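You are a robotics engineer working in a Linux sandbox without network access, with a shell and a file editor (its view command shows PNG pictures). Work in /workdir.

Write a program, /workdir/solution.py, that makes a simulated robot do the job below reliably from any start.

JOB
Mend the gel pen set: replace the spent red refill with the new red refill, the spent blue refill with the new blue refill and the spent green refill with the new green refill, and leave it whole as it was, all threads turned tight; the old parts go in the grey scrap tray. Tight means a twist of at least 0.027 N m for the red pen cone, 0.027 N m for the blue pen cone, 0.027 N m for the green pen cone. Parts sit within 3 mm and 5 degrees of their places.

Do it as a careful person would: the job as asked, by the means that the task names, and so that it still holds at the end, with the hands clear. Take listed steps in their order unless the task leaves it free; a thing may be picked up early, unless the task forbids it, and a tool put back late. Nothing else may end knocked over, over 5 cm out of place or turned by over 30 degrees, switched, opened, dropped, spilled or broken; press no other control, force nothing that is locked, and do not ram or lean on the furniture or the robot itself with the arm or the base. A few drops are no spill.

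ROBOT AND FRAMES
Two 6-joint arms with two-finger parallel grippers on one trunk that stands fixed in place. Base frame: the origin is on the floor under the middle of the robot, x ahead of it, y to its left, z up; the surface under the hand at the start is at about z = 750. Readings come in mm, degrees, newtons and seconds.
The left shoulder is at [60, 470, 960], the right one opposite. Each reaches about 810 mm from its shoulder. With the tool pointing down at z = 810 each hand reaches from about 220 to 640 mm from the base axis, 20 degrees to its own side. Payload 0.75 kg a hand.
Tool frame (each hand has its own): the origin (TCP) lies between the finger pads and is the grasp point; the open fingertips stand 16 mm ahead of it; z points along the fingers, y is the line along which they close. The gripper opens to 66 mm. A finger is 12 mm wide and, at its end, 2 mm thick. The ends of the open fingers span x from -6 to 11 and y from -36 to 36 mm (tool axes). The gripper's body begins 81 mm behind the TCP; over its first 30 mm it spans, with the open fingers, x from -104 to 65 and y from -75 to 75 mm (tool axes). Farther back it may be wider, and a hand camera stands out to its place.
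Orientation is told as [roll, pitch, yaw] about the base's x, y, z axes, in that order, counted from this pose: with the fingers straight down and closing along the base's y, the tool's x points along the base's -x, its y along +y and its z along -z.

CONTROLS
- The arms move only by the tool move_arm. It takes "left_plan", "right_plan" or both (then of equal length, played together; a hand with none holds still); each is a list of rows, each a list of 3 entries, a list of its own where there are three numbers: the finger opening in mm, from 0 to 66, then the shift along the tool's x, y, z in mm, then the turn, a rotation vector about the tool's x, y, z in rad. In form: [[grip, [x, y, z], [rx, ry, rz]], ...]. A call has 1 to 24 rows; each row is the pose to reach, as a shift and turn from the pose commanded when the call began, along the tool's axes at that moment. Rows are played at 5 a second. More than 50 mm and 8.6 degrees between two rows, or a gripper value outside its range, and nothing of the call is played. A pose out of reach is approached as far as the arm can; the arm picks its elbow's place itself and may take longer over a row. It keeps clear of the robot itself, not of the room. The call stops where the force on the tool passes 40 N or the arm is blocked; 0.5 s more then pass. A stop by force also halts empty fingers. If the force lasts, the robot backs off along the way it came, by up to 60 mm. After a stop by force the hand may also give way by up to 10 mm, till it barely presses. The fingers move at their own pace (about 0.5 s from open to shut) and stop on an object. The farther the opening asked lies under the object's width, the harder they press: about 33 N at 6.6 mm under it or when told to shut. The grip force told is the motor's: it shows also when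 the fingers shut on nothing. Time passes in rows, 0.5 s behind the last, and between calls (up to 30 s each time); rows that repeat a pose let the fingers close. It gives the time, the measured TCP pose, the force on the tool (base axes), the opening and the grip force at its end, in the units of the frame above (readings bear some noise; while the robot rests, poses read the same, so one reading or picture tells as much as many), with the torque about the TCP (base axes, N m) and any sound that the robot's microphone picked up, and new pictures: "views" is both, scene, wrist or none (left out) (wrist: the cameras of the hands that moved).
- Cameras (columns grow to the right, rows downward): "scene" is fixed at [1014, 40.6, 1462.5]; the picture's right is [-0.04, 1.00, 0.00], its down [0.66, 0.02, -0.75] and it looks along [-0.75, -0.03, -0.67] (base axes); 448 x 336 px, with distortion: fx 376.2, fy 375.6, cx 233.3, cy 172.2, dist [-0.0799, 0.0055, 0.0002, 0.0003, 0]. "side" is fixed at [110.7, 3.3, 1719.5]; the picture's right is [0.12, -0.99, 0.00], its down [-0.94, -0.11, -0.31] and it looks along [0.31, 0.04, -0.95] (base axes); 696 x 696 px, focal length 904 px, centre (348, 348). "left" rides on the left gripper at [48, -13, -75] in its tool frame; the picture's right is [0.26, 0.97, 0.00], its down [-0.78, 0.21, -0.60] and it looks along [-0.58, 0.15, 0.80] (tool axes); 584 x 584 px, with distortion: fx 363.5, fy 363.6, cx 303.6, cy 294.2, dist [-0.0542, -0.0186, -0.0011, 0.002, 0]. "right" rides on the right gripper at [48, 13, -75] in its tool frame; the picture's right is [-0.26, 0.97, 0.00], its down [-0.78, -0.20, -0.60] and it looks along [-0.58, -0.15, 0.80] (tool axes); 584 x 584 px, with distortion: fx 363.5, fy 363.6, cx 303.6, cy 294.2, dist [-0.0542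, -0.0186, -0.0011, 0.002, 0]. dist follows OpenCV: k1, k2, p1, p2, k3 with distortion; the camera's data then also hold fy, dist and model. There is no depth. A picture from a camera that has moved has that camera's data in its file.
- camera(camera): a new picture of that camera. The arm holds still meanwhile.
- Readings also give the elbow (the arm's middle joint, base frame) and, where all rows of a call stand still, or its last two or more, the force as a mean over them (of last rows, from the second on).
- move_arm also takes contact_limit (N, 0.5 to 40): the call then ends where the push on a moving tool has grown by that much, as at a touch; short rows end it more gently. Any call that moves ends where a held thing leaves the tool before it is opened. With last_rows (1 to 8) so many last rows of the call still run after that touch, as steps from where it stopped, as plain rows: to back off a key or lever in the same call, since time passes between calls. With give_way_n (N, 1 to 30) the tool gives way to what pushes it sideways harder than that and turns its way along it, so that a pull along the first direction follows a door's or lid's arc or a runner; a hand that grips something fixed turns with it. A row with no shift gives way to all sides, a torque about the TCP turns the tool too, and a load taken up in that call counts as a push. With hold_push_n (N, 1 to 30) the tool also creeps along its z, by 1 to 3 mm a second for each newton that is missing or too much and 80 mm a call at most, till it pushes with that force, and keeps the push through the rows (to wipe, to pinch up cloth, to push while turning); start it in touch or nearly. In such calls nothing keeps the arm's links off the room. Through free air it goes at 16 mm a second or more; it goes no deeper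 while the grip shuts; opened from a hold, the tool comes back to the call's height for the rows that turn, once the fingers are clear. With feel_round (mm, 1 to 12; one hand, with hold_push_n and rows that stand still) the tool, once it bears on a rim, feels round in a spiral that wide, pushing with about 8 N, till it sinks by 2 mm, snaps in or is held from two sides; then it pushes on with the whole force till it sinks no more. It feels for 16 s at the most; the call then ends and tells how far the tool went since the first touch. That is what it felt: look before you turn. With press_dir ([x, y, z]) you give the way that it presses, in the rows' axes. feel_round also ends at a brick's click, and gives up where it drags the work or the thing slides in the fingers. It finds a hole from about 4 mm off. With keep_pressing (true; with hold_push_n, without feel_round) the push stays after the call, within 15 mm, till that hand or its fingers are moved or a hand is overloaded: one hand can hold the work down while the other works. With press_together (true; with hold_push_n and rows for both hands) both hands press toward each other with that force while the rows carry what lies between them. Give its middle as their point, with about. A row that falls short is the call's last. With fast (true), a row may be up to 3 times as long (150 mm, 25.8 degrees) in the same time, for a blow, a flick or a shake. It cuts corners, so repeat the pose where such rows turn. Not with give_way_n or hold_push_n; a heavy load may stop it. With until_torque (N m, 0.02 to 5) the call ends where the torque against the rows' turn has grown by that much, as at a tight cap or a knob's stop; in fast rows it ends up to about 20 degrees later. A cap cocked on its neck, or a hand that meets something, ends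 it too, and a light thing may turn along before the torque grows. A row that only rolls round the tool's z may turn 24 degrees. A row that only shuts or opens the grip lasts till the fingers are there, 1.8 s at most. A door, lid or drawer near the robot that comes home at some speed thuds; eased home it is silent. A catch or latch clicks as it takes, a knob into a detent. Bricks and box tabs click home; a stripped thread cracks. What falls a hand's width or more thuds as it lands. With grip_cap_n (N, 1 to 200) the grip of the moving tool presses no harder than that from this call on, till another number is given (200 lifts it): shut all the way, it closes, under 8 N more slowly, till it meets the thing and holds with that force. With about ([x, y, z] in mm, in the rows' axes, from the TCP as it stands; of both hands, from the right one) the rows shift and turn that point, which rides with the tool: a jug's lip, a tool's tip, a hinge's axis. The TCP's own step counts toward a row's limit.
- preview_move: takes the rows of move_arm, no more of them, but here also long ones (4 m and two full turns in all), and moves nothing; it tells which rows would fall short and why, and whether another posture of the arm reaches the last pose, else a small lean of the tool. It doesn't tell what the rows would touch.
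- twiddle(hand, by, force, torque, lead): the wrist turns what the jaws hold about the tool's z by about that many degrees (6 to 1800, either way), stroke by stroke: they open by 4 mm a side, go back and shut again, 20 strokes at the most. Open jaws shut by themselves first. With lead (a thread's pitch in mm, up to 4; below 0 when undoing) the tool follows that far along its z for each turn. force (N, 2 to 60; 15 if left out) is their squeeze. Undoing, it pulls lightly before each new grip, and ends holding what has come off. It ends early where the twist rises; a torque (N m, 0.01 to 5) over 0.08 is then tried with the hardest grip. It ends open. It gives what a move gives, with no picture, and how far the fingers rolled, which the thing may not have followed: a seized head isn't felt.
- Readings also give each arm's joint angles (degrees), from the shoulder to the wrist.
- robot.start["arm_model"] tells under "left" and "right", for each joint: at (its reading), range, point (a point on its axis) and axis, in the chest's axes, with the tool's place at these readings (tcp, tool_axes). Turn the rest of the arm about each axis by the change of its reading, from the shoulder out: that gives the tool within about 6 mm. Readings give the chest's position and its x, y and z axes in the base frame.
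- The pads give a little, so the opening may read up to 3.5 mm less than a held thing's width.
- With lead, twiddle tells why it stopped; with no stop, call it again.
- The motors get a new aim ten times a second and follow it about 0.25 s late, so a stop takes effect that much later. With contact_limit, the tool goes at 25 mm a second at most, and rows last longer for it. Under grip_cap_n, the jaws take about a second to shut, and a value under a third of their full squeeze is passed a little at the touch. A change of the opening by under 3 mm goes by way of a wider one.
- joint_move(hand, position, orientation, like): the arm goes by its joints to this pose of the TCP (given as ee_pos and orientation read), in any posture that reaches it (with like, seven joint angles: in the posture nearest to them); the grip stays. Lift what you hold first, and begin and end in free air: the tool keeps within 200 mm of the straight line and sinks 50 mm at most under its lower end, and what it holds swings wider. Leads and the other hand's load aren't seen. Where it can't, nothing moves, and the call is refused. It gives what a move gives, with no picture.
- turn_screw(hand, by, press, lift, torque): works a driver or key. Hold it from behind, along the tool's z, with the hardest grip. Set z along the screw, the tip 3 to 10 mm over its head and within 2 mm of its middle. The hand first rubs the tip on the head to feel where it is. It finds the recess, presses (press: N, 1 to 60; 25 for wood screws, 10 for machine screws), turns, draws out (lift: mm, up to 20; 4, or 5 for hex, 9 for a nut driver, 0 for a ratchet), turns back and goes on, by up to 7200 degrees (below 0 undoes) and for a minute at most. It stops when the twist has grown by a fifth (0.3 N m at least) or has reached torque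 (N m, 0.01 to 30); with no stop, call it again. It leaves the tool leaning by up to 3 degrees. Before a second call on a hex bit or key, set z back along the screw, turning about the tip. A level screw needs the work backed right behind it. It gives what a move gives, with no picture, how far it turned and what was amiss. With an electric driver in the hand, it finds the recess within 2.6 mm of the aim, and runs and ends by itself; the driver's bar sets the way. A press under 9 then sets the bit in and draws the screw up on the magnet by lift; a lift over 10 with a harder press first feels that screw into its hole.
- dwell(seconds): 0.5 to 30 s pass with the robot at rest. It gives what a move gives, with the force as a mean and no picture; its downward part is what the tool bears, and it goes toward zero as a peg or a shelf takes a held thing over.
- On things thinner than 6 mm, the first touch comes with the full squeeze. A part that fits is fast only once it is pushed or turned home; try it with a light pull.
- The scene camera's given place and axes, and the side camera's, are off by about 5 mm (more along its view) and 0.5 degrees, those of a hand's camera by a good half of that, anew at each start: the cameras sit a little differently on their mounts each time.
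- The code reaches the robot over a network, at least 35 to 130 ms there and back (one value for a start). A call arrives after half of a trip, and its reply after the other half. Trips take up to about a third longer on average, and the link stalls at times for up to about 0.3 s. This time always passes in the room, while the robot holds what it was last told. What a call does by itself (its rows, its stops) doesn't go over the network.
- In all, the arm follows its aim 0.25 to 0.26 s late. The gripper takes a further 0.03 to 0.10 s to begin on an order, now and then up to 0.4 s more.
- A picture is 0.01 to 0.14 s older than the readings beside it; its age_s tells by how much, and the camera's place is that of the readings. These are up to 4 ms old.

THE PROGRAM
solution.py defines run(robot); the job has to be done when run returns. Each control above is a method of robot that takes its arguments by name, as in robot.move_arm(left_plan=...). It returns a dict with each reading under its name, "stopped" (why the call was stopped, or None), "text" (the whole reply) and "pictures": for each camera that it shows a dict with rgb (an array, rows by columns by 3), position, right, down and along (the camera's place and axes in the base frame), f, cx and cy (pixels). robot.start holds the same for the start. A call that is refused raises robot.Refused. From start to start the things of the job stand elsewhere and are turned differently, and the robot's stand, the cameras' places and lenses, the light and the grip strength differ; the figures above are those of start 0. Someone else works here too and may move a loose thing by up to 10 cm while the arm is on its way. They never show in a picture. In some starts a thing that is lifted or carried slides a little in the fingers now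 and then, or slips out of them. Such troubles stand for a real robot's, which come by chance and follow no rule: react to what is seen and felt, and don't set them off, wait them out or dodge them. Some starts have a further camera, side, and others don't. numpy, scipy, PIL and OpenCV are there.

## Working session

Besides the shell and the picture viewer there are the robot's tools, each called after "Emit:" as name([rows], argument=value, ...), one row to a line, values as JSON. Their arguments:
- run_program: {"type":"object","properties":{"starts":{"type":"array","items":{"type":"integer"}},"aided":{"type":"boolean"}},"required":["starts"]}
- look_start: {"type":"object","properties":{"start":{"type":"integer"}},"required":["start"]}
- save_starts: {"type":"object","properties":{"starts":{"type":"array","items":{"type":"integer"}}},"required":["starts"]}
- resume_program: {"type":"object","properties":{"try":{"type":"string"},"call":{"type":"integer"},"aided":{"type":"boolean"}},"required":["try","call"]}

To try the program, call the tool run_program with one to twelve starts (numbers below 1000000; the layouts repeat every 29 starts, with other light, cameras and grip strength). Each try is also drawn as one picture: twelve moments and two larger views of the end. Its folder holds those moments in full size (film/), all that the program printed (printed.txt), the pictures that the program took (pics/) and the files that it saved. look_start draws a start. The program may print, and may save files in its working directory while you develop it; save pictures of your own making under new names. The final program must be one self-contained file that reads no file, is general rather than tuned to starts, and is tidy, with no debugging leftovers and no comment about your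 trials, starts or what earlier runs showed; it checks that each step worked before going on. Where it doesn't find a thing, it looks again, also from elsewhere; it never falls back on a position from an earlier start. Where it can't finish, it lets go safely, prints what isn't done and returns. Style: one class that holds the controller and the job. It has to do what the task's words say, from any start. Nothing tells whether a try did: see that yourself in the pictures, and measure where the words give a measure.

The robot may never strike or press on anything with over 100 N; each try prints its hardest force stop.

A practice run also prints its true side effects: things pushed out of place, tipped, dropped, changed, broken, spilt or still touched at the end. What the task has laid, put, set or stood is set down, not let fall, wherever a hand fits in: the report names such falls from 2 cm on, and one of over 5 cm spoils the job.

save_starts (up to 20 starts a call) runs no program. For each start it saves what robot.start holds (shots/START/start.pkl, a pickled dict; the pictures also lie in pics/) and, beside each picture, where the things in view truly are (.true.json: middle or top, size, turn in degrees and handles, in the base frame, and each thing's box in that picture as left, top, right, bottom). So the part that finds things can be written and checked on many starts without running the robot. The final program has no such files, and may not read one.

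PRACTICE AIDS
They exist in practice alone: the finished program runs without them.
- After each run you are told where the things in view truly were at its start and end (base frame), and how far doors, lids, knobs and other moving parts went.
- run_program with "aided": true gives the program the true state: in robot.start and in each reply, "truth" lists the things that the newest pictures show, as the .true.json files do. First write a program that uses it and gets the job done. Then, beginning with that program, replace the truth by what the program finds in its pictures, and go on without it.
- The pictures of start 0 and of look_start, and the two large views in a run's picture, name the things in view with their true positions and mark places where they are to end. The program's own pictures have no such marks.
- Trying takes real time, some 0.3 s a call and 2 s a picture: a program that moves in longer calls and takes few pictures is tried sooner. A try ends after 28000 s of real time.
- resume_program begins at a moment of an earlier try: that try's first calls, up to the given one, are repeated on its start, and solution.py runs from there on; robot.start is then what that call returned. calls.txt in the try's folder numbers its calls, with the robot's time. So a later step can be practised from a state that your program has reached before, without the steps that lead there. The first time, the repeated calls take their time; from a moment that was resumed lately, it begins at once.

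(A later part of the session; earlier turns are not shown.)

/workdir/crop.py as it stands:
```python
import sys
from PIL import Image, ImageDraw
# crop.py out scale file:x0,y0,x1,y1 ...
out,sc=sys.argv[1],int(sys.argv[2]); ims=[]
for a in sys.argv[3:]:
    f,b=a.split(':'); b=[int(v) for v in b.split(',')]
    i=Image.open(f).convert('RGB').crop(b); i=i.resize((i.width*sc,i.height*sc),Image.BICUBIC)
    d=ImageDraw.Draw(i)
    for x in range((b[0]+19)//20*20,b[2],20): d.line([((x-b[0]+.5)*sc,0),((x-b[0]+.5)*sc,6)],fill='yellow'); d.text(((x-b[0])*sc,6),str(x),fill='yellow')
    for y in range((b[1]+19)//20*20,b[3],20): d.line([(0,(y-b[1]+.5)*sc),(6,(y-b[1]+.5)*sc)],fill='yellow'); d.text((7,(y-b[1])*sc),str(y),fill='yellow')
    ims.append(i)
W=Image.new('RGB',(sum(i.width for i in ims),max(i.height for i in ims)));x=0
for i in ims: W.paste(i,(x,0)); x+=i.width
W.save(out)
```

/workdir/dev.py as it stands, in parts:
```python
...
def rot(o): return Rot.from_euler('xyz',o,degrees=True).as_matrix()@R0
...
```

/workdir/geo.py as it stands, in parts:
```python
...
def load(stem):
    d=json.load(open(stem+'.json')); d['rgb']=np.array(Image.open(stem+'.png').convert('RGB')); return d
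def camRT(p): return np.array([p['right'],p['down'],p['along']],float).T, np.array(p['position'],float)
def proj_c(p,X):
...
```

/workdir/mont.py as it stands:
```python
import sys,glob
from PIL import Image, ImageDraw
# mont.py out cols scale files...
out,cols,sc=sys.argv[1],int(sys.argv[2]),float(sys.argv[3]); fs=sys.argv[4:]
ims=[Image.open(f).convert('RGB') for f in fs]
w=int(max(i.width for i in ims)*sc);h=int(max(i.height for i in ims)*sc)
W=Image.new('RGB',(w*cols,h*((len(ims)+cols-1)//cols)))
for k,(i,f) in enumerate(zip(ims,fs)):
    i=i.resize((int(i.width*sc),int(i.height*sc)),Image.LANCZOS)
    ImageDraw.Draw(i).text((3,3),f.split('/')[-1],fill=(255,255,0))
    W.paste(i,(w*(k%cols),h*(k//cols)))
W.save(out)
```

Emit:
run_program(starts=[0], aided=true)

```text
start 0: the program ran to its end; ended at 22 s after 21 calls; force stops 0; side effects: gel red cap is still touched; picture: runs/007_start0/film.png
truly, at the start (base frame, mm): red pen barrel middle [460.0, 100.0, 827.0], turned -90.0 degrees; new red refill middle [400.0, 200.0, 823.0], turned -90.0 degrees; blue pen barrel middle [460.0, 30.0, 827.0], turned -90.0 degrees; new blue refill middle [400.0, 300.0, 823.0], turned -90.0 degrees; green pen barrel middle [460.0, -40.0, 827.0], turned -90.0 degrees; new green refill middle [400.0, 250.0, 823.0], turned -90.0 degrees; red pen cone middle [460.0, 100.0, 890.0], turned -90.0 degrees; red pen cap middle [460.0, 99.0, 897.0], turned -90.0 degrees; blue pen cone middle [460.0, 30.0, 890.0], turned -90.0 degrees; blue pen cap middle [460.0, 29.0, 897.0], turned -90.0 degrees; green pen cone middle [460.0, -40.0, 890.0], turned -90.0 degrees; green pen cap middle [460.0, -41.0, 897.0], turned -90.0 degrees; spent red refill middle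 [460.0, 100.0, 839.0], turned -90.0 degrees; spent blue refill middle [460.0, 30.0, 839.0], turned -90.0 degrees; spent green refill middle [460.0, -40.0, 839.0], turned -90.0 degrees; grey scrap tray top [390.0, -205.0, 763.0], turned -90.0 degrees
truly, at the end (base frame, mm): red pen barrel middle [461.0, 99.0, 898.0], turned -89.0 degrees; new red refill middle [400.0, 200.0, 823.0], turned -90.0 degrees; blue pen barrel middle [460.0, 30.0, 827.0], turned -90.0 degrees; new blue refill middle [400.0, 300.0, 823.0], turned -90.0 degrees; green pen barrel middle [460.0, -40.0, 827.0], turned -90.0 degrees; new green refill middle [400.0, 250.0, 823.0], turned -90.0 degrees; red pen cone middle [461.0, 99.0, 961.0], turned -89.0 degrees; red pen cap middle [461.0, 98.0, 967.0], turned -89.0 degrees; blue pen cone middle [460.0, 30.0, 890.0], turned -90.0 degrees; blue pen cap middle [460.0, 29.0, 897.0], turned -90.0 degrees; green pen cone middle [460.0, -40.0, 890.0], turned -90.0 degrees; green pen cap middle [460.0, -41.0, 897.0], turned -90.0 degrees; spent red refill middle [461.0, 99.0, 910.0], turned -89.0 degrees; spent blue refill middle [460.0, 30.0, 839.0], turned -90.0 degrees; spent green refill middle [460.0, -40.0, 839.0], turned -90.0 degrees; grey scrap tray top [390.0, -205.0, 763.0], turned -90.0 degrees
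89.0, 926.0] {}
pull       t  17.9 cmd [460.7  105.49 935.08] p-cmd [ -1.4    0.21 -14.08] dR [ 1.07  1.15 -0.04] F [ 0.3 -0.8 -5.2] T [-0.18 -0.21  0.01] w 9.8 18.2  {}
   TRUE red pen barrel [460.0, 100.0, 841.0] yaw -90.0 tilt 0 [781.0, 902.0] {}
   TRUE red pen cone [460.0, 100.0, 904.0] yaw -90.0 tilt 0 [894.0, 913.0] {}
   TRUE red pen cap [460.0, 99.0, 910.0] yaw -90.0 tilt 1 [892.0, 929.0] {}
pull       t  18.7 cmd [460.7  105.49 939.08] p-cmd [ -0.5   -0.69 -11.08] dR [ 0.88  0.95 -0.04] F [-1.1  0.3 -3.7] T [-0.1  -0.18  0.02] w 9.8 17.8  {}
   TRUE red pen barrel [460.0, 100.0, 848.0] yaw -90.0 tilt 0 [787.0, 909.0] {}
   TRUE red pen cone [461.0, 100.0, 911.0] yaw -90.0 tilt 0 [901.0, 920.0] {}
   TRUE red pen cap [461.0, 98.0, 917.0] yaw -90.0 tilt 0 [899.0, 936.0] {}
pull       t  19.5 cmd [460.7  105.49 943.08] p-cmd [ -0.5   -0.59 -11.18] dR [ 0.98  0.95 -0.04] F [-2.1  1.5 -4.5] T [-0.11 -0.2   0.05] w 9.8 18.1  {}
   TRUE red pen barrel [460.0, 100.0, 852.0] yaw -89.0 tilt 1 [791.0, 912.0] {}
   TRUE red pen cone [461.0, 100.0, 914.0] yaw -89.0 tilt 1 [905.0, 924.0] {}
   TRUE red pen cap [461.0, 98.0, 921.0] yaw -89.0 tilt 1 [903.0, 940.0] {}
pull       t  20.4 cmd [460.7  105.49 947.08] p-cmd [ -0.2   -0.59 -10.08] dR [ 0.88  0.95 -0.04] F [-3.   2.1 -4.7] T [-0.14 -0.17 -0.01] w 9.8 17.8  {}
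   TRUE red pen barrel [460.0, 100.0, 857.0] yaw -89.0 tilt 0 [796.0, 917.0] {}
   TRUE red pen cone [461.0, 100.0, 919.0] yaw -89.0 tilt 0 [910.0, 929.0] {}
   TRUE red pen cap [461.0, 98.0, 926.0] yaw -89.0 tilt 1 [908.0, 945.0] {}
pull       t  21.2 cmd [460.7  105.49 951.08] p-cmd [ -0.6   -0.69 -10.68] dR [ 0.98  0.95 -0.04] F [-2.9  2.5 -4.1] T [-0.15 -0.14 -0.01] w 9.8 18.1  {}
   TRUE red pen barrel [460.0, 100.0, 860.0] yaw -89.0 tilt 1 [800.0, 921.0] {}
   TRUE red pen cone [461.0, 100.0, 923.0] yaw -89.0 tilt 1 [913.0, 932.0] {}
   TRUE red pen cap [461.0, 98.0, 930.0] yaw -89.0 tilt 1 [911.0, 948.0] {}
pull       t  22.2 cmd [460.7  105.49 981.08] p-cmd [-0.2  -0.39 -3.38] dR [ 0.3   0.33 -0.05] F [-9.4  7.7 -5.1] T [-0.11 -0.15 -0.02] w 9.8 17.7  {}
   TRUE red pen barrel [461.0, 99.0, 898.0] yaw -89.0 tilt 1 [837.0, 958.0] {}
   TRUE new red refill [400.0, 200.0, 823.0] yaw -90.0 tilt 0 [759.0, 887.0] {}
   TRUE red pen cone [461.0, 99.0, 960.0] yaw -89.0 tilt 1 [951.0, 970.0] {}
   TRUE red pen cap [461.0, 98.0, 967.0] yaw -89.0 tilt 1 [949.0, 986.0] {}
   TRUE spent red refill [461.0, 99.0, 909.0] yaw -89.0 tilt 1 [845.0, 973.0] {}
```

```bash
cd /workdir; D=runs/$(ls runs | tail -1); cat $D/printed.txt; python3 mont.py m.png 4 0.8 $(ls $D/pics/*.png | grep -v "000_\|scene")
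```

```text
           t   3.2 cmd [460. 100. 960.] p-cmd [0.9 2.1 1.7] dR [-0.  -0.   0.4] F [-12.5  11.6  -2.7] T [-0.16 -0.14 -0.01] w 30.1 0.0  {}
fine       t   4.2 cmd [461.71 104.57 941.21] p-cmd [ -1.11  -1.97 -11.41] dR [ 0.94  1.11 -0.21] F [ 14.1 -13.6   0.7] T [0.17 0.21 0.03] w 30.1 0.0  {}
      err [ 0.2 -0.9 -2.6]
fine       t   5.2 cmd [461.3  105.36 943.78] p-cmd [ -0.6   -1.66 -12.48] dR [ 0.98  1.17 -0.15] F [ 14.5 -13.3   1. ] T [ 0.16  0.15 -0.05] w 30.1 0.0  {}
      err [ 0.3  0.2 -1.1]
fine       t   6.2 cmd [459.01 102.8  944.86] p-cmd [  1.59   0.9  -12.46] dR [0.87 1.05 0.31] F [ 15.5 -12.9   0.4] T [0.16 0.15 0.01] w 30.1 0.1  {}
      err [0.2 0.2 0. ]
fine       t   7.6 cmd [457.84 103.15 906.6 ] p-cmd [2.06 0.25 5.9 ] dR [-0.57 -0.53  0.14] F [ 1.7 -0.2  2.3] T [0.16 0.18 0.02] w 30.1 0.1  {}
      err [-0.5 -0.1  0.1]
fine       t   8.6 cmd [459.18 101.92 908.52] p-cmd [0.92 1.18 1.98] dR [-0.26 -0.2   0.15] F [-10.9  10.5  -2.2] T [-0.14 -0.19  0.02] w 30.1 0.1  {}
      err [-0.3 -0.4 -1.9]
fine       t   9.6 cmd [460.   101.18 925.22] p-cmd [ 0.3   1.72 -8.52] dR [0.84 1.01 0.15] F [-3.3  3.9 -3.4] T [-0.17 -0.21  0.  ] w 30.1 0.1  {}
      err [-0.1 -0.6  4.3]
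fine       t  10.7 cmd [459.79 101.37 920.92] p-cmd [ 1.81  0.43 -6.72] dR [0.7  0.56 0.24] F [10.  -9.1  1.1] T [ 0.11  0.23 -0.04] w 30.1 0.1  {}
      err [ 1.2 -1.7  1.8]
fine       t  11.7 cmd [460.7  105.49 919.08] p-cmd [ -0.8   -1.39 -11.18] dR [ 0.78  0.94 -0.25] F [10.3 -9.8 -0.4] T [0.16 0.06 0.02] w 30.1 0.1  {}
      err [-0.5  0.6 -4.5]
           t  14.6 cmd [460.7  105.49 919.08] p-cmd [ -0.9   -0.09 -10.88] dR [0.88 0.95 0.06] F [-1.1  1.   0.4] T [-0.16 -0.2  -0.01] w 9.8 18.2  {'left_mean force': [2.4, -2.25, -0.86], 'right_mean force': [-0.62, -0.47, -0.65]}
   TRUE red pen barrel [460.0, 100.0, 828.0] yaw -90.0 tilt 0 [768.0, 889.0] {}
   TRUE red pen cone [460.0, 100.0, 891.0] yaw -90.0 tilt 0 [881.0, 900.0] {}
   TRUE red pen cap [460.0, 99.0, 898.0] yaw -90.0 tilt 0 [879.0, 916.0] {}
pull       t  15.4 cmd [460.7  105.49 923.08] p-cmd [ -0.8   -0.19 -10.78] dR [0.88 0.95 0.06] F [-2.5  1.7 -4.6] T [-0.1  -0.16  0.03] w 9.8 18.0  {}
   TRUE red pen barrel [460.0, 100.0, 832.0] yaw -90.0 tilt 0 [772.0, 893.0] {}
   TRUE red pen cone [460.0, 100.0, 895.0] yaw -90.0 tilt 0 [885.0, 904.0] {}
   TRUE red pen cap [460.0, 99.0, 902.0] yaw -90.0 tilt 0 [883.0, 920.0] {}
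pull       t  16.2 cmd [460.7  105.49 927.08] p-cmd [ -1.     0.11 -12.88] dR [0.97 1.05 0.06] F [-0.7 -0.1 -4.5] T [-0.17 -0.24 -0.02] w 9.8 18.2  {}
   TRUE red pen barrel [460.0, 100.0, 834.0] yaw -90.0 tilt 0 [774.0, 895.0] {}
   TRUE red pen cone [460.0, 100.0, 897.0] yaw -90.0 tilt 0 [887.0, 906.0] {}
   TRUE red pen cap [460.0, 99.0, 904.0] yaw -90.0 tilt 1 [885.0, 922.0] {}
pull       t  17.1 cmd [460.7  105.49 931.08] p-cmd [ -1.     0.11 -12.48] dR [0.97 1.05 0.06] F [ 0.   1.8 -4.4] T [-0.16 -0.21 -0.01] w 9.8 17.8  {}
   TRUE red pen barrel [460.0, 100.0, 838.0] yaw -90.0 tilt 0 [778.0, 899.0] {}
   TRUE red pen cone [460.0, 100.0, 901.0] yaw -90.0 tilt 0 [891.0, 910.0] {}
   TRUE red pen cap [460.0, 99.0, 908.0] yaw -90.0 tilt 1 [889.0, 926.0] {}
pull       t  17.9 cmd [460.7  105.49 935.08] p-cmd [ -1.4    0.21 -14.08] dR [ 1.07  1.15 -0.04] F [ 0.3 -0.8 -5.2] T [-0.18 -0.21  0.01] w 9.8 18.2  {}
   TRUE red pen barrel [460.0, 100.0, 841.0] yaw -90.0 tilt 0 [781.0, 902.0] {}
   TRUE red pen cone [460.0, 100.0, 904.0] yaw -90.0 tilt 0 [894.0, 913.0] {}
   TRUE red pen cap [460.0, 99.0, 910.0] yaw -90.0 tilt 1 [892.0, 929.0] {}
pull       t  18.7 cmd [460.7  105.49 939.08] p-cmd [ -0.5   -0.69 -11.08] dR [ 0.88  0.95 -0.04] F [-1.1  0.3 -3.7] T [-0.1  -0.18  0.02] w 9.8 17.8  {}
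   TRUE red pen barrel [460.0, 100.0, 848.0] yaw -90.0 tilt 0 [787.0, 909.0] {}
   TRUE red pen cone [461.0, 100.0, 911.0] yaw -90.0 tilt 0 [901.0, 920.0] {}
   TRUE red pen cap [461.0, 98.0, 917.0] yaw -90.0 tilt 0 [899.0, 936.0] {}
pull       t  19.5 cmd [460.7  105.49 943.08] p-cmd [ -0.5   -0.59 -11.18] dR [ 0.98  0.95 -0.04] F [-2.1  1.5 -4.5] T [-0.11 -0.2   0.05] w 9.8 18.1  {}
   TRUE red pen barrel [460.0, 100.0, 852.0] yaw -89.0 tilt 1 [791.0, 912.0] {}
   TRUE red pen cone [461.0, 100.0, 914.0] yaw -89.0 tilt 1 [905.0, 924.0] {}
   TRUE red pen cap [461.0, 98.0, 921.0] yaw -89.0 tilt 1 [903.0, 940.0] {}
pull       t  20.4 cmd [460.7  105.49 947.08] p-cmd [ -0.2   -0.59 -10.08] dR [ 0.88  0.95 -0.04] F [-3.   2.1 -4.7] T [-0.14 -0.17 -0.01] w 9.8 17.8  {}
   TRUE red pen barrel [460.0, 100.0, 857.0] yaw -89.0 tilt 0 [796.0, 917.0] {}
   TRUE red pen cone [461.0, 100.0, 919.0] yaw -89.0 tilt 0 [910.0, 929.0] {}
   TRUE red pen cap [461.0, 98.0, 926.0] yaw -89.0 tilt 1 [908.0, 945.0] {}
pull       t  21.2 cmd [460.7  105.49 951.08] p-cmd [ -0.6   -0.69 -10.68] dR [ 0.98  0.95 -0.04] F [-2.9  2.5 -4.1] T [-0.15 -0.14 -0.01] w 9.8 18.1  {}
   TRUE red pen barrel [460.0, 100.0, 860.0] yaw -89.0 tilt 1 [800.0, 921.0] {}
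   TRUE red pen cone [461.0, 100.0, 923.0] yaw -89.0 tilt 1 [913.0, 932.0] {}
   TRUE red pen cap [461.0, 98.0, 930.0] yaw -89.0 tilt 1 [911.0, 948.0] {}
pull       t  22.2 cmd [460.7  105.49 981.08] p-cmd [-0.2  -0.39 -3.38] dR [ 0.3   0.33 -0.05] F [-9.4  7.7 -5.1] T [-0.11 -0.15 -0.02] w 9.8 17.7  {}
   TRUE red pen barrel [461.0, 99.0, 898.0] yaw -89.0 tilt 1 [837.0, 958.0] {}
   TRUE new red refill [400.0, 200.0, 823.0] yaw -90.0 tilt 0 [759.0, 887.0] {}
   TRUE red pen cone [461.0, 99.0, 960.0] yaw -89.0 tilt 1 [951.0, 970.0] {}
   TRUE red pen cap [461.0, 98.0, 967.0] yaw -89.0 tilt 1 [949.0, 986.0] {}
   TRUE spent red refill [461.0, 99.0, 909.0] yaw -89.0 tilt 1 [845.0, 973.0] {}
```

View /workdir/m.png

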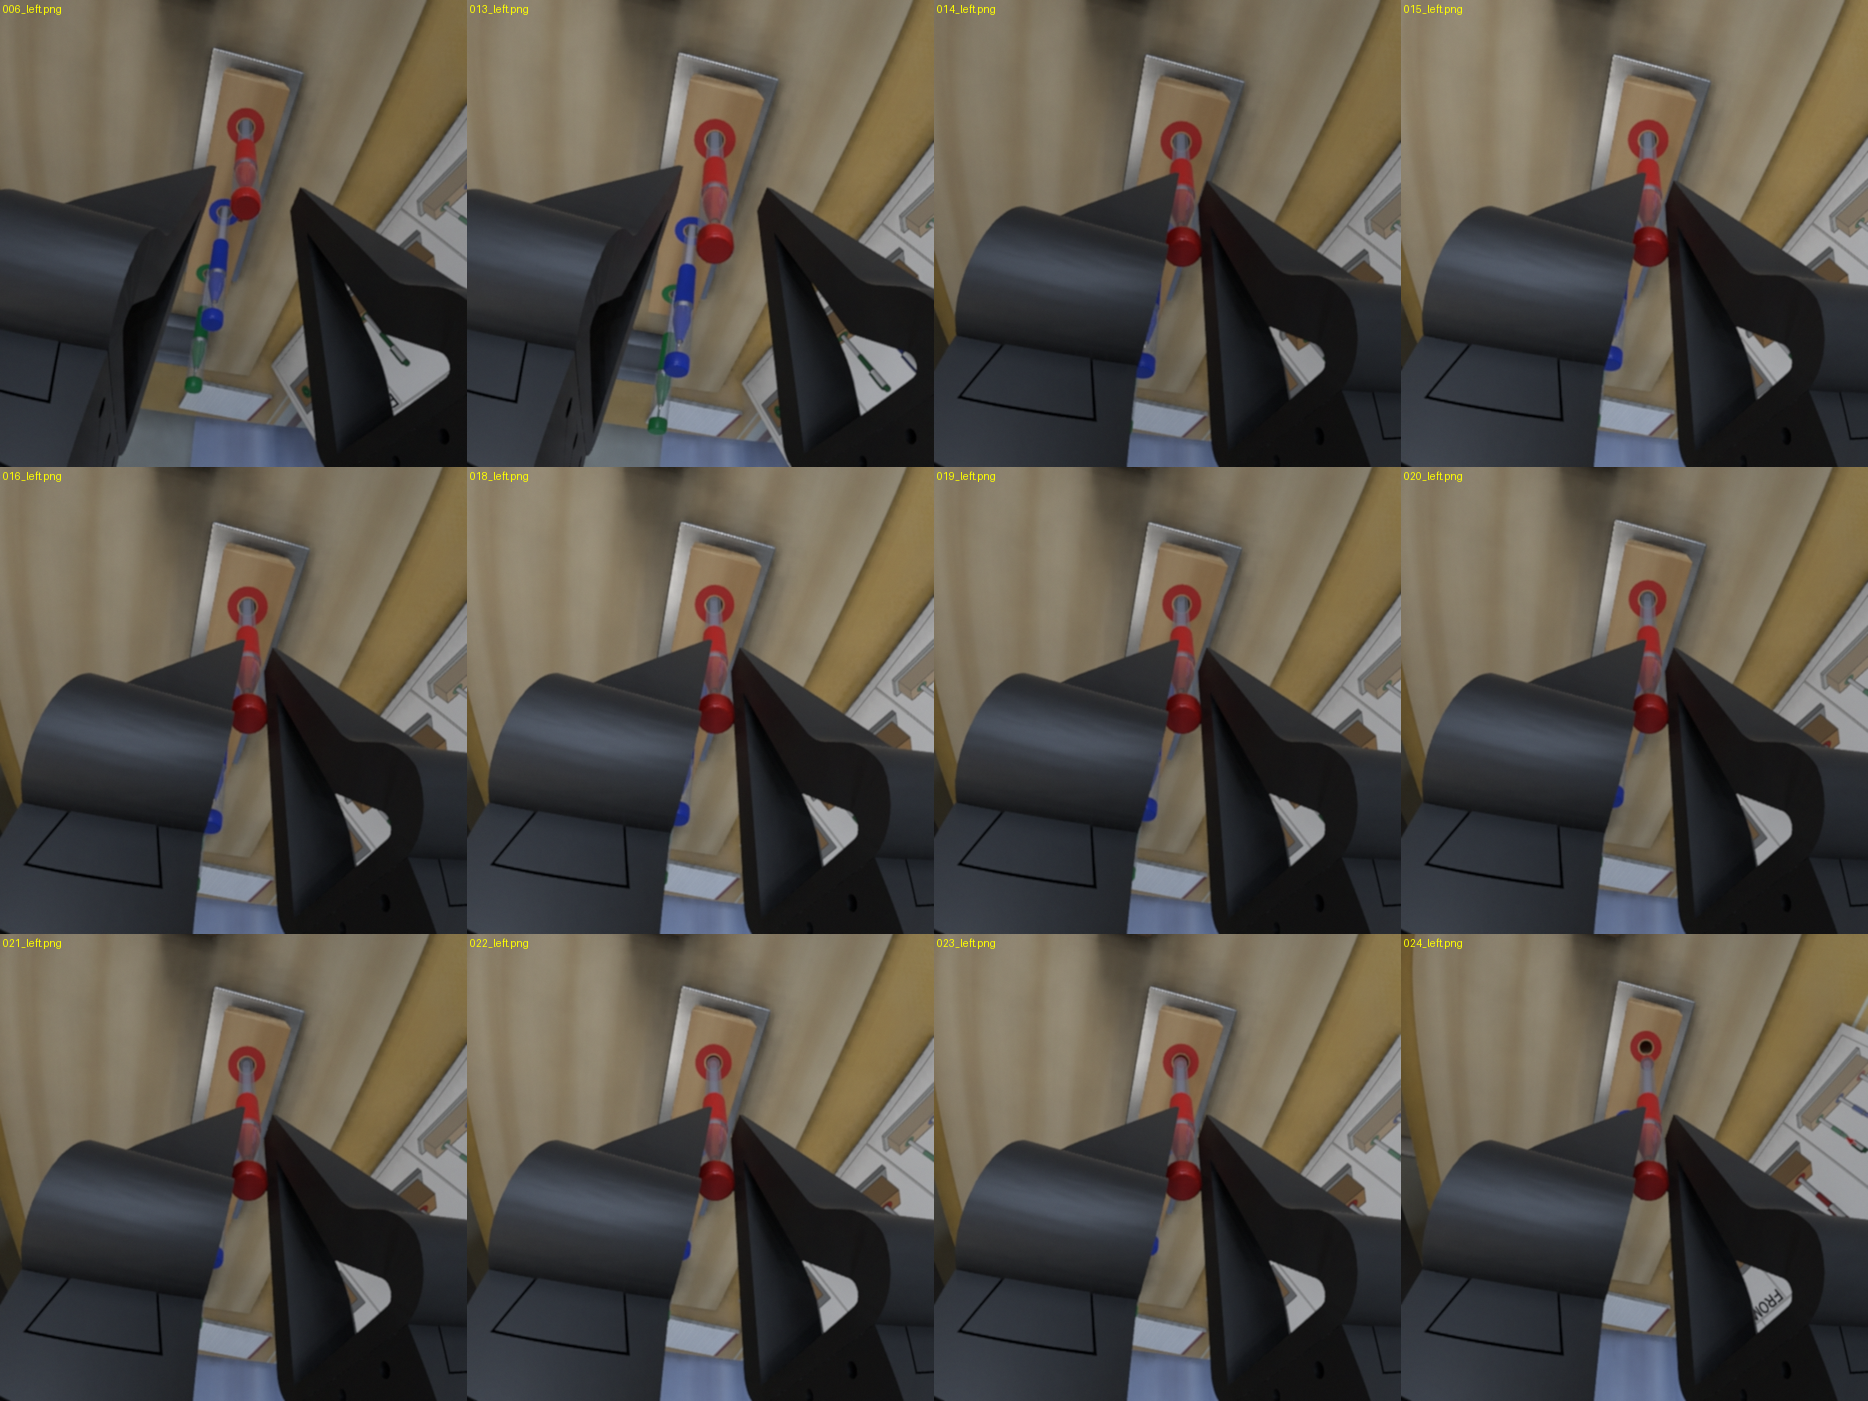

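```bash
cd /workdir; cat > vis.py <<'E'
import numpy as np, cv2, json
from PIL import Image
from scipy.spatial.transform import Rotation as Rot
from scipy.optimize import least_squares
from scipy.ndimage import map_coordinates
np.set_printoptions(precision=2,suppress=True,linewidth=200)
def ex(v): return Rot.from_rotvec(v).as_matrix()
CH={'red':0,'green':1,'blue':2}
def tint(rgb,c):
    k=CH[c]; o=np.maximum(rgb[...,(k+1)%3],rgb[...,(k+2)%3])
    return (rgb[...,k]-o)/(rgb.max(-1)+8.)
class View:
    def __init__(s,p):
        if isinstance(p,str):
            stem=p;p=json.load(open(stem+'.json'));p['rgb']=np.array(Image.open(stem+'.png').convert('RGB'))
        s.p=p;s.rgb=p['rgb'].astype(np.float32)
        U,_,Vt=np.linalg.svd(np.array([p['right'],p['down'],p['along']],float).T);s.R=U@Vt;s.t=np.array(p['position'],float)
        s.f=np.array([p['f'],p.get('fy',p['f'])]);s.c=np.array([p['cx'],p['cy']]);s.d=np.array(p.get('dist',[0]*5),float)
    def pix(s,X):
        X=np.atleast_2d(X);z=np.maximum(X[:,2],1e-3);x=X[:,0]/z;y=X[:,1]/z
        k1,k2,p1,p2,k3=s.d;r2=np.minimum(x*x+y*y,2.);k=1+k1*r2+k2*r2**2+k3*r2**3
        return np.stack([x*k+2*p1*x*y+p2*(r2+2*x*x),y*k+p1*(r2+2*y*y)+2*p2*x*y],1)*s.f+s.c
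    def proj(s,X): return s.pix((np.atleast_2d(X)-s.t)@s.R)
    def rays(s,u):
        K=np.array([[s.f[0],0,s.c[0]],[0,s.f[1],s.c[1]],[0,0,1]])
        n=cv2.undistortPointsIter(np.array(u,float).reshape(-1,1,2),K,s.d,None,None,(3,30,1e-7)).reshape(-1,2)
        return np.c_[n,np.ones(len(n))]
    def sample(s,u):
        return cv2.remap(s.rgb,u[...,0].astype(np.float32),u[...,1].astype(np.float32),cv2.INTER_LINEAR,borderMode=cv2.BORDER_REPLICATE)
def sides(C,z0,r0,z1,r1,n):
    rho=np.hypot(C[0],C[1]);th=np.arctan2(C[1],C[0]);m=(r1-r0)/(z1-z0);c=(r0+m*(C[2]-z0))/rho
    if abs(c)>.97: return np.zeros((0,9))
    out=[];k=(np.arange(n)+.5)/n
    for sg in(1,-1):
        a=th+sg*np.arccos(c);e=np.array([np.cos(a),np.sin(a),0]);X=np.outer(r0+(r1-r0)*k,e)+np.outer(z0+(z1-z0)*k,[0,0,1])
        out.append(np.c_[X,np.tile(e*m+[0,0,1],(n,1)),np.tile(e,(n,1))])
    return np.vstack(out)
def arc(C,z,r,kind,out,n):
    "kind near/far/all; out: +1 up, -1 down, 0 radial"
    rho=np.hypot(C[0],C[1]);th=np.arctan2(C[1],C[0]);h=np.arccos(min(r/rho,1.));k=np.linspace(-1,1,n)
    a=th+{'near':k*h*.75,'far':np.pi+k*(np.pi-h)*.8,'all':k*np.pi*(1-1/n)}[kind]
    e=np.c_[np.cos(a),np.sin(a),0*a]
    return np.c_[e*r+[0,0,z],-e[:,1],e[:,0],0*a,e if out==0 else np.tile([0,0,out],(n,1))]
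def edges(v,Pc,colour,L):
    "Pc: camera-frame points,tangents,outwards. returns measured pixel, normal, ok"
    X=Pc[:,:3];u=v.pix(X);t=v.pix(X+.05*Pc[:,3:6])-u;o=v.pix(X+.05*Pc[:,6:])-u
    n=np.c_[t[:,1],-t[:,0]];n/=np.linalg.norm(n,axis=1)[:,None]+1e-12;n*=np.sign((n*o).sum(1))[:,None]
    s=np.arange(-L-3,L+3.01,.5);U=u[:,None]+s[None,:,None]*n[:,None];tt=np.c_[-n[:,1],n[:,0]][:,None]
    I=(v.sample(U)+v.sample(U+tt)+v.sample(U-tt))/3;T=tint(I,colour)
    lo={'red':.5,'green':.22,'blue':.3}[colour]
    g=(T[:,4:-8]-T[:,8:-4])*(T[:,2:-10]>lo);sc=g*(1-.4*np.abs(s[6:-6])/L);k=sc.argmax(1);i=np.arange(len(u))
    W=I[i[:,None],k[:,None]+np.arange(13)]
    a=W[:,:2].mean(1);b=W[:,-2:].mean(1)
    ah=a/np.linalg.norm(a,axis=1)[:,None].clip(1e-6);bp=b-ah*(ah*b).sum(1)[:,None];nb=(bp*bp).sum(1)
    beta=np.clip((W*bp[:,None]).sum(2)/nb[:,None].clip(1e-6),0,1)
    d=s[k+6]+3-.5*(beta[:,1:-1].sum(1)+.5*(beta[:,0]+beta[:,-1]))
    H,Wd=v.rgb.shape[:2]
    ok=(g[i,k]>.12)&(nb>12**2)&(X[:,2]>15)&(u[:,0]>4)&(u[:,1]>4)&(u[:,0]<Wd-5)&(u[:,1]<H-5)
    return u+d[:,None]*n,n,ok
E
cat > q.py <<'E'
from vis import *
names=['runs/003_start0/pics/'+n for n in('002_right','004_right','013_left','015_left')]+['runs/007_start0/pics/006_left','runs/007_start0/pics/013_left']
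V=[View(n) for n in names]
init=[[.2,.6,2.6,-2.5,-.3,3.4],[.2,.6,2.6,-2.5,-.3,3.4],[1.5,-.4,-2.8,-1.6,-3,1.9],[1.2,-1,-2.4,-4,-2.3,2.5],[1.3,-.7,-2.6,-1,-4,2.5],[1.3,-.7,-2.6,-1,-4,2.5]]
Y={'red':100,'blue':30,'green':-40}
x=np.r_[13,5.5,850,878,6.1,909,np.ravel(init)]
def model(x,i):
    v=V[i];c=x[6+6*i:12+6*i];R=ex(np.radians(c[:3]))@v.R;t=v.t+c[3:];out=[]
    for col,y in Y.items():
        C=t-[460,y,0]
        P=np.vstack([arc(C,804,x[0],'all',0,30),sides(C,x[2],x[1],x[3],x[1],8),arc(C,x[2],x[1],'near',-1,7),arc(C,x[3],x[1],'near',1,7),sides(C,x[5],x[4],914,x[4],3),arc(C,x[5],x[4],'near',-1,7),arc(C,915,x[4]-.5,'far',1,9)])
        out.append((col,np.c_[(P[:,:3]-C)@R,P[:,3:6]@R,P[:,6:]@R]))
    return out
for L in(14,10,6,4,3,2):
    M=[[edges(V[i],P,col,L) for col,P in model(x,i)] for i in range(len(V))]
    def f(x): return np.concatenate([((V[i].pix(P[:,:3])-m)*n).sum(1)[ok] for i in range(len(V)) for (col,P),(m,n,ok) in zip(model(x,i),M[i])])
    r=least_squares(f,x,loss='cauchy',f_scale=L/6,max_nfev=12);x=r.x
    print(L,len(r.fun),np.median(np.abs(r.fun)),x[:6])
print(x[6:].reshape(-1,6))
ims=[]
for i,v in enumerate(V):
    im=cv2.resize(v.p['rgb'][:400],None,fx=2,fy=2,interpolation=cv2.INTER_CUBIC)
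    for (col,P),(m,n,ok) in zip(model(x,i),M[i]):
        for u,mm,o in zip(v.pix(P[:,:3]),m,ok):
            if np.abs(u).max()<2000: cv2.circle(im,tuple(np.int32(u*2+1)),1,(255,255,0) if o and np.linalg.norm(u-mm)<.7 else (0,255,255),-1)
    ims.append(im)
Image.fromarray(np.vstack([np.hstack(ims[:2]),np.hstack([ims[2],ims[5]])])).save('m.png')
E
time python3 q.py
```

```text
14 1072 0.2989973329085968 [ 12.65   5.35 847.89 878.05   5.56 909.13]
10 1015 0.13867097058036926 [ 12.8    5.38 847.64 877.83   5.72 909.03]
6 1013 0.12165106785579982 [ 12.8    5.38 847.59 877.77   5.71 908.96]
4 1009 0.10933012380244472 [ 12.8    5.37 847.58 877.74   5.7  908.93]
3 1008 0.10378473572279995 [ 12.8    5.37 847.57 877.74   5.7  908.92]
2 999 0.09020079056422456 [ 12.79   5.37 847.57 877.71   5.69 908.9 ]
[[ 0.39  0.05  2.66 -4.44 -1.12  1.55]
 [-0.59  0.57  2.26 -5.28 -0.69  1.05]
 [ 1.19 -0.4  -2.84 -1.17 -2.08 -0.14]
 [ 1.14 -0.47 -2.57 -1.68 -2.1  -0.71]
 [ 0.92 -0.29 -2.87 -0.75  0.53  1.14]
 [ 0.9  -0.29 -2.96 -0.8   0.53  1.15]]
real	0m14.751s
user	0m15.368s
sys	0m0.308s
```

View /workdir/m.png

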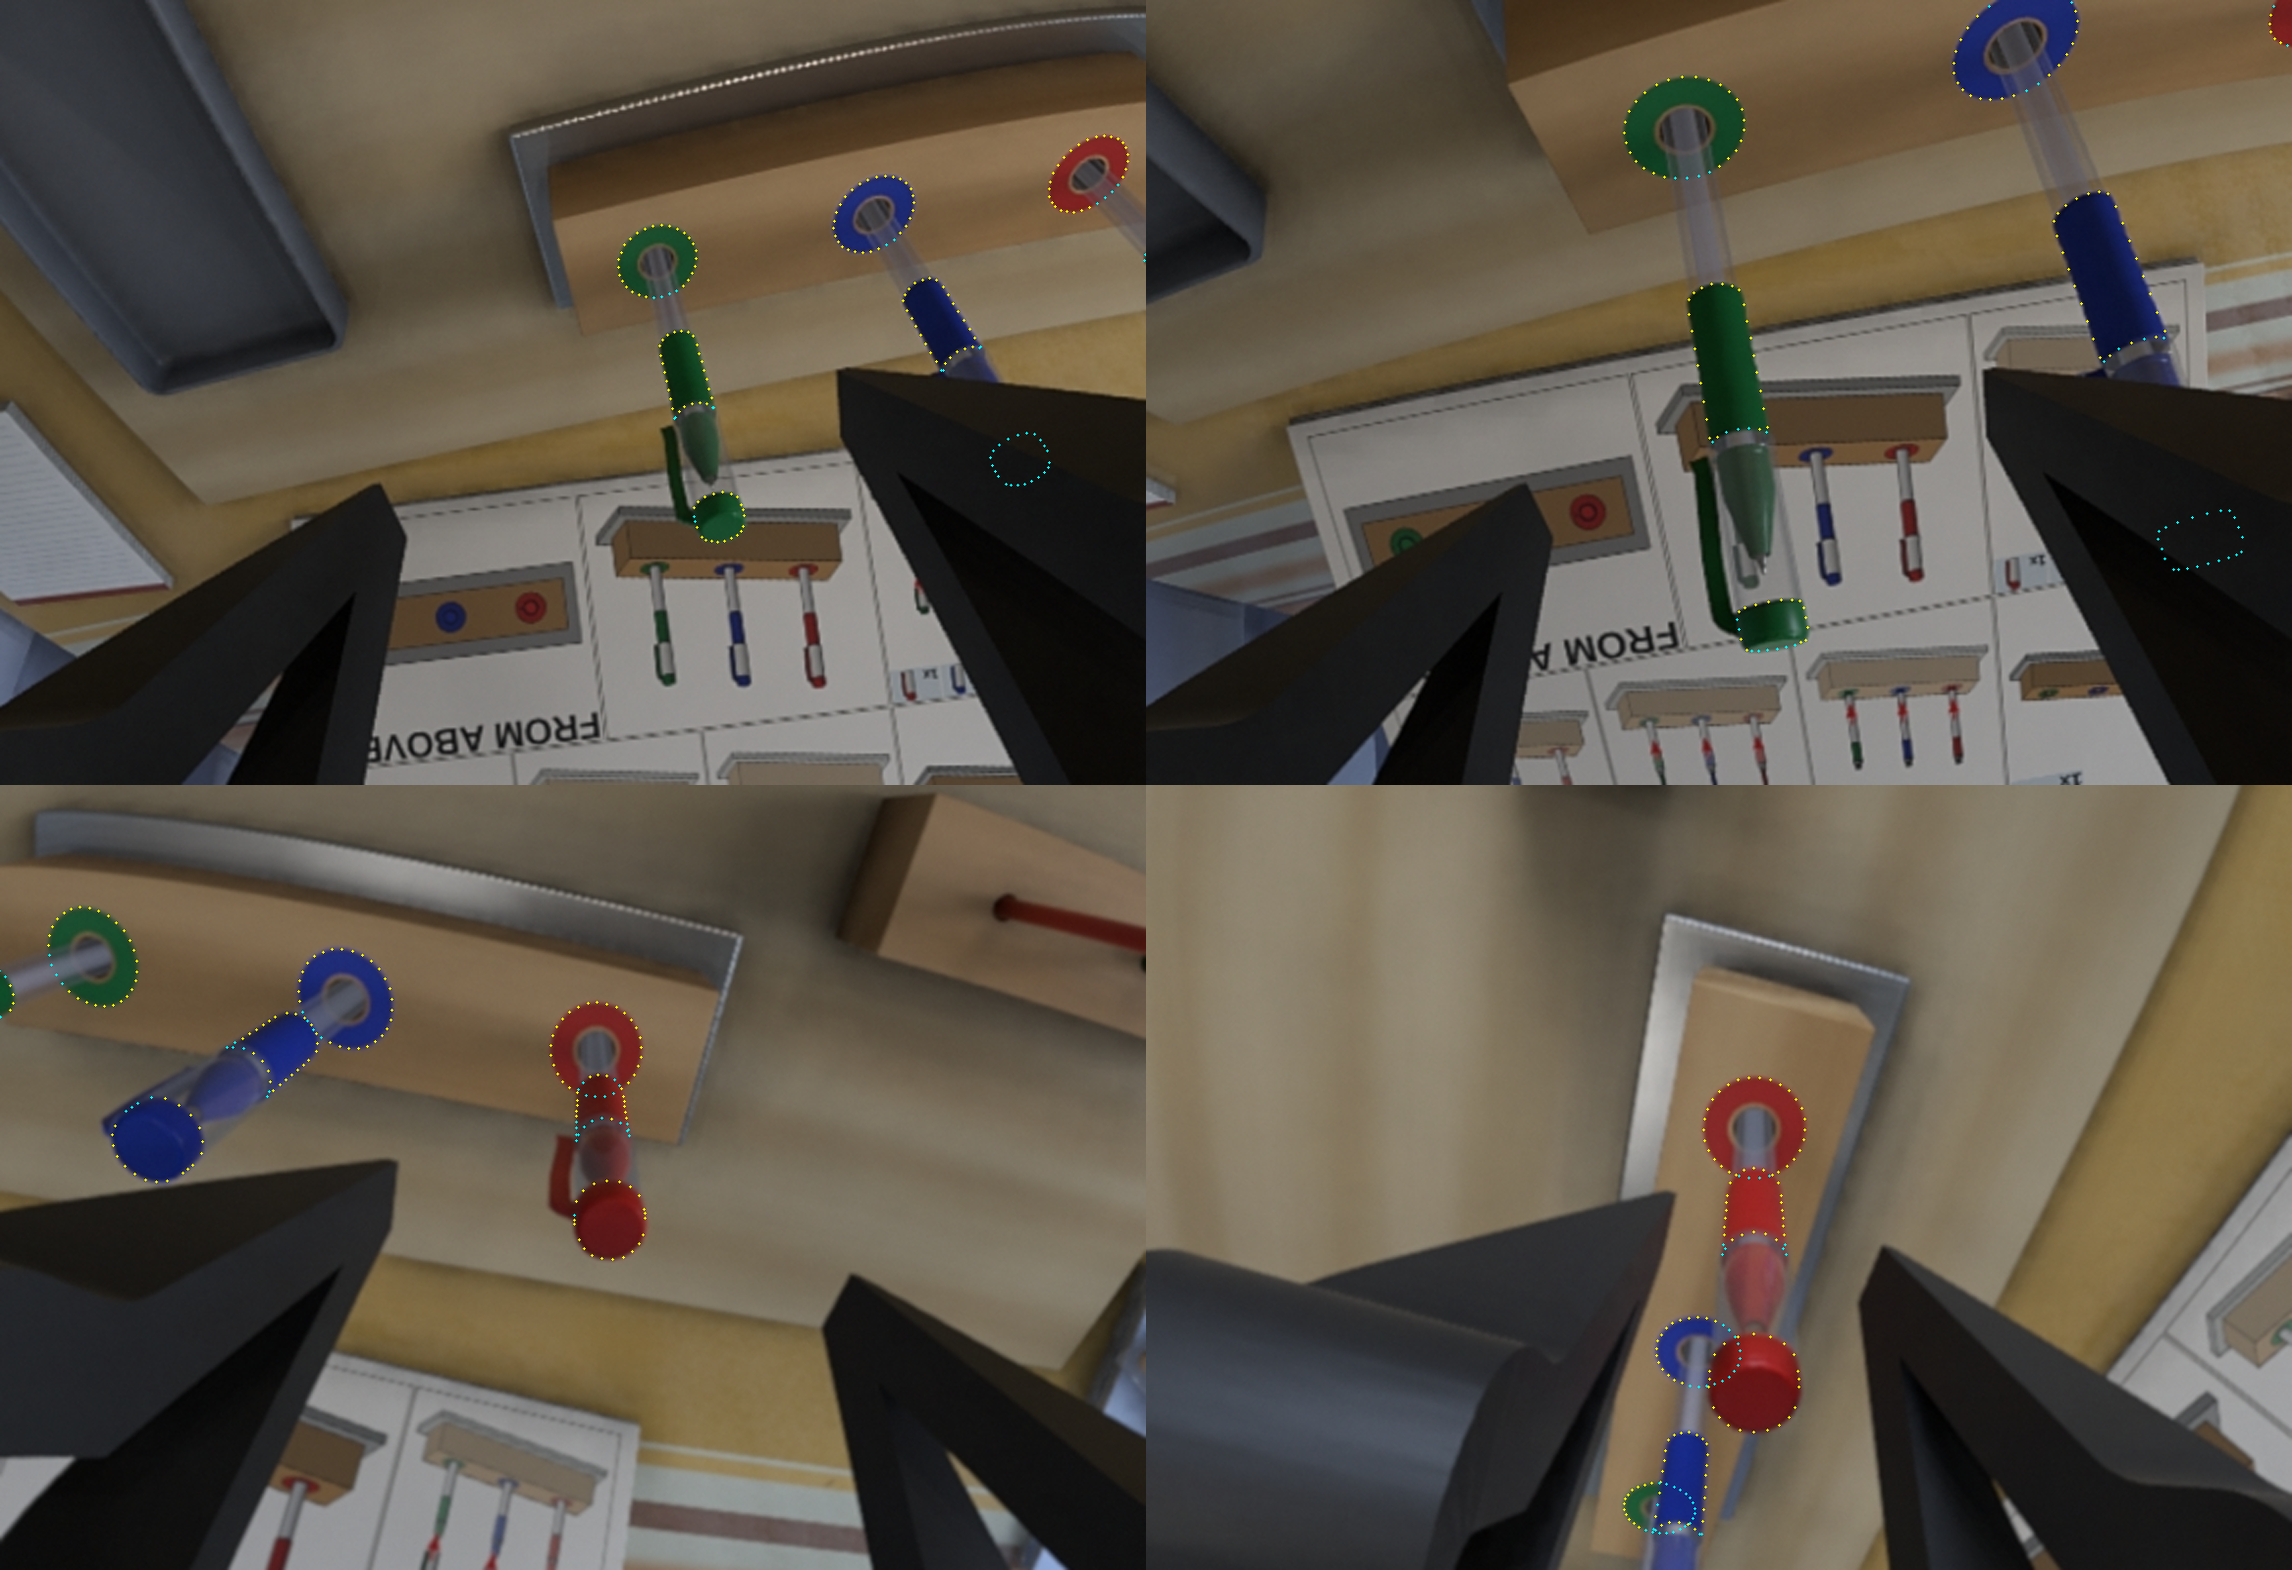

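```bash
cd /workdir; ls runs; P=runs/006_start0/pics; python3 - <<'E'
from PIL import Image
import numpy as np
P='runs/006_start0/pics/'
for n in('001_left','003_left'):
    a=np.array(Image.open(P+n+'.png').convert('RGB')).astype(float); Image.fromarray((255*(a/255)**.55).astype('uint8')).save(f'/tmp/{n}.png')
E
python3 crop.py m.png 3 /tmp/001_left.png:120,170,230,330 /tmp/001_left.png:400,220,510,380 /tmp/003_left.png:230,190,420,350
```

```text
003_start0
004_start0
005_start0
006_start0
007_start0
```

View /workdir/m.png

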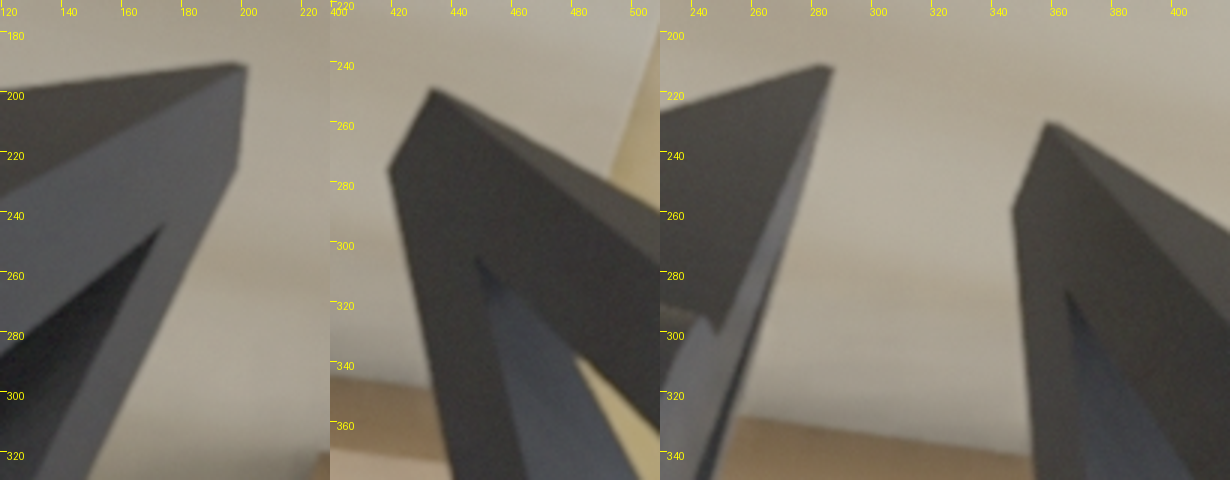

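```bash
cd /workdir; cat > fing.py <<'E'
from vis import *
import pickle
from dev import rot
def dark_edges(v,Pc,L):
    X=Pc[:,:3];u=v.pix(X);t=v.pix(X+.05*Pc[:,3:6])-u;o=v.pix(X+.05*Pc[:,6:])-u
    n=np.c_[t[:,1],-t[:,0]];n/=np.linalg.norm(n,axis=1)[:,None]+1e-12;n*=np.sign((n*o).sum(1))[:,None]
    s=np.arange(-L-3,L+3.01,.5);U=u[:,None]+s[None,:,None]*n[:,None];tt=np.c_[-n[:,1],n[:,0]][:,None]
    I=((v.sample(U)+v.sample(U+tt)+v.sample(U-tt))/3).max(-1);T=np.log(I+15)
    g=(T[:,8:-4]-T[:,4:-8]);k=(g*(1-.3*np.abs(s[6:-6])/L)).argmax(1);i=np.arange(len(u))
    W=I[i[:,None],k[:,None]+np.arange(13)];a=W[:,:2].mean(1);b=W[:,-2:].mean(1)
    beta=np.clip((W-a[:,None])/(b-a).clip(1)[:,None],0,1)
    d=s[k+6]+3-.5*(beta[:,1:-1].sum(1)+.5*(beta[:,0]+beta[:,-1]))
    return u+d[:,None]*n,n,(g[i,k]>.25)&(u[:,0]>5)&(u[:,0]<578)
def fmodel(T,w):
    x1,z1,x2,z2,fx,fy,oy,ox,odx,ody=T;out=[]
    for sg in(1,-1):
        m=np.array([1,sg,1.]);b=np.array([0,w/2,0])
        for A,B,o,n,k0,k1 in(([x1,0,z1],[x2,0,z2],[0,-1,0],8,.2,.8),([x2,0,z2],[x2+fx,fy,z2-30],[0,-1,0],14,.1,1),([ox,oy,z1],[ox+odx,oy+ody,z1-14],[1,0,.3],12,.15,1)):
            A=(np.array(A)+b)*m;B=(np.array(B)+b)*m;k=np.linspace(k0,k1,n)[:,None]
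            out.append(np.c_[A+k*(B-A),np.tile(B-A,(n,1)),np.tile(np.array(o)*m,(n,1))])
    return np.vstack(out)
if __name__=='__main__':
    D=[]
    for s in range(29):
        d=pickle.load(open(f'shots/{s}/start.pkl','rb'))
        for h in('left','right'):
            v=View(d['pictures'][h]);R=rot(d[h+'_orientation']);D.append((v,R.T@v.R,R.T@(v.t-d[h+'_ee_pos']),d[h+'_width']))
    for k in(0,1): print(np.mean([d[2] for d in D[k::2]],0),np.std([d[2] for d in D[k::2]],0),np.mean([d[1] for d in D[k::2]],0).round(4).tolist(),np.std([d[1] for d in D[k::2]],0).max(), np.ptp([d[0].f[0] for d in D[k::2]]))
    v,R,t,w=D[0]
    for u,y in(((202,192),-33),((199,225),-33),((150,328),-33),((433,249),33),((419,276),33),((440,378),33),((120,199.5),-38),((509,291),38)):
        r=R@v.rays([u])[0];print(u,t+r*(y-t[1])/r[1])
    T=np.array([6,16,-6,16,-8,0,1.3,6,6,5.]);C=np.zeros((58,3))
    def cam(i,T,c):
        v,R,t,w=D[i];P=fmodel(T,w);return np.c_[(P[:,:3]-t-c)@R,P[:,3:6]@R,P[:,6:]@R]
    for L in(25,18,12,8,5,3,3):
        M=[dark_edges(D[i][0],cam(i,T,C[i]),L) for i in range(58)]
        res=lambda i,T,c:((D[i][0].pix(cam(i,T,c)[:,:3])-M[i][0])*M[i][1]).sum(1)[M[i][2]]
        for it in range(3):
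            for i in range(58): C[i]=least_squares(lambda c:np.r_[res(i,T,c),c/20],C[i],loss='cauchy',f_scale=L/6).x
            C-=C.mean(0)
            r=least_squares(lambda x:np.r_[np.concatenate([res(i,x,C[i]) for i in range(58)]),(x[6]-1.3)],T,loss='cauchy',f_scale=L/6,max_nfev=5);T=r.x
        print(L,np.median(np.abs(r.fun)),len(r.fun)/58,T)
    print(C.std(0),np.abs(C).max(0),C[:2],[round(float(np.median(np.abs(res(i,T,C[i])))),1) for i in range(58)])
E
time python3 fing.py
```

```text
[ 48.2  -12.74 -74.48] [0.27 0.23 0.12] [[0.2562, -0.7758, -0.5766], [0.9666, 0.2056, 0.1529], [-0.0001, -0.5965, 0.8026]] 0.0010448013218962828 0.0
[ 48.21  12.57 -74.75] [0.68 0.74 0.22] [[-0.2558, -0.776, -0.5765], [0.9667, -0.2052, -0.1528], [0.0003, -0.5964, 0.8027]] 0.0009632748393469272 0.0
(202, 192) [ -0.39 -33.    35.43]
(199, 225) [-12.57 -33.    36.27]
(150, 328) [-15.17 -33.   -12.27]
(433, 249) [10.6  33.   10.33]
(419, 276) [ 1.78 33.   10.06]
(440, 378) [ -5.15  33.   -20.96]
(120, 199.5) [ 16.66 -38.   -14.1 ]
(509, 291) [ 17.8   38.   -16.46]
25 0.7177711215750808 66.13793103448276 [ 14.83  17.53  -1.32  12.3  -11.75   3.18   1.74   8.59   2.84   9.59]
18 0.24502898457904265 63.827586206896555 [ 17.03  16.57  -0.66  16.63 -10.18   2.69   2.36   8.82   3.05   3.75]
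12 0.21147753505901987 61.206896551724135 [ 16.44  15.72  -0.83  16.03 -10.34   2.75   2.51   8.96   2.92   5.35]
8 0.19539719577907783 61.36206896551724 [ 16.27  15.91  -0.84  15.94 -10.43   2.79   2.74   8.86   2.85   5.88]
5 0.18875674202658507 61.293103448275865 [ 16.21  15.82  -0.83  15.97 -10.48   2.82   2.87   8.84   2.85   5.9 ]
3 0.17252398715077277 60.741379310344826 [ 16.03  15.76  -0.82  15.97 -10.52   2.84   2.86   8.86   2.84   5.94]
3 0.16977694975541358 60.775862068965516 [ 15.49  15.81  -0.83  15.96 -10.54   2.85   2.86   8.85   2.85   5.91]
[2.03 1.77 2.93] [5.68 4.39 8.08] [[ 1.12 -3.48 -0.6 ]
 [ 2.53 -0.81 -1.85]] [0.1, 0.1, 0.1, 0.3, 0.1, 0.3, 0.2, 0.3, 0.1, 0.1, 0.1, 0.3, 0.2, 0.1, 0.3, 0.2, 0.1, 0.1, 0.1, 0.1, 0.2, 0.1, 0.3, 0.3, 0.1, 0.2, 0.2, 0.2, 0.1, 0.2, 0.2, 0.2, 0.1, 0.2, 0.2, 0.3, 0.2, 0.3, 0.1, 0.2, 0.2, 0.3, 0.3, 0.1, 0.1, 0.1, 0.1, 0.2, 0.2, 0.4, 0.2, 0.3, 0.1, 0.3, 0.2, 0.1, 0.2, 0.3]
real	0m13.839s
user	0m18.701s
sys	0m0.399s
```

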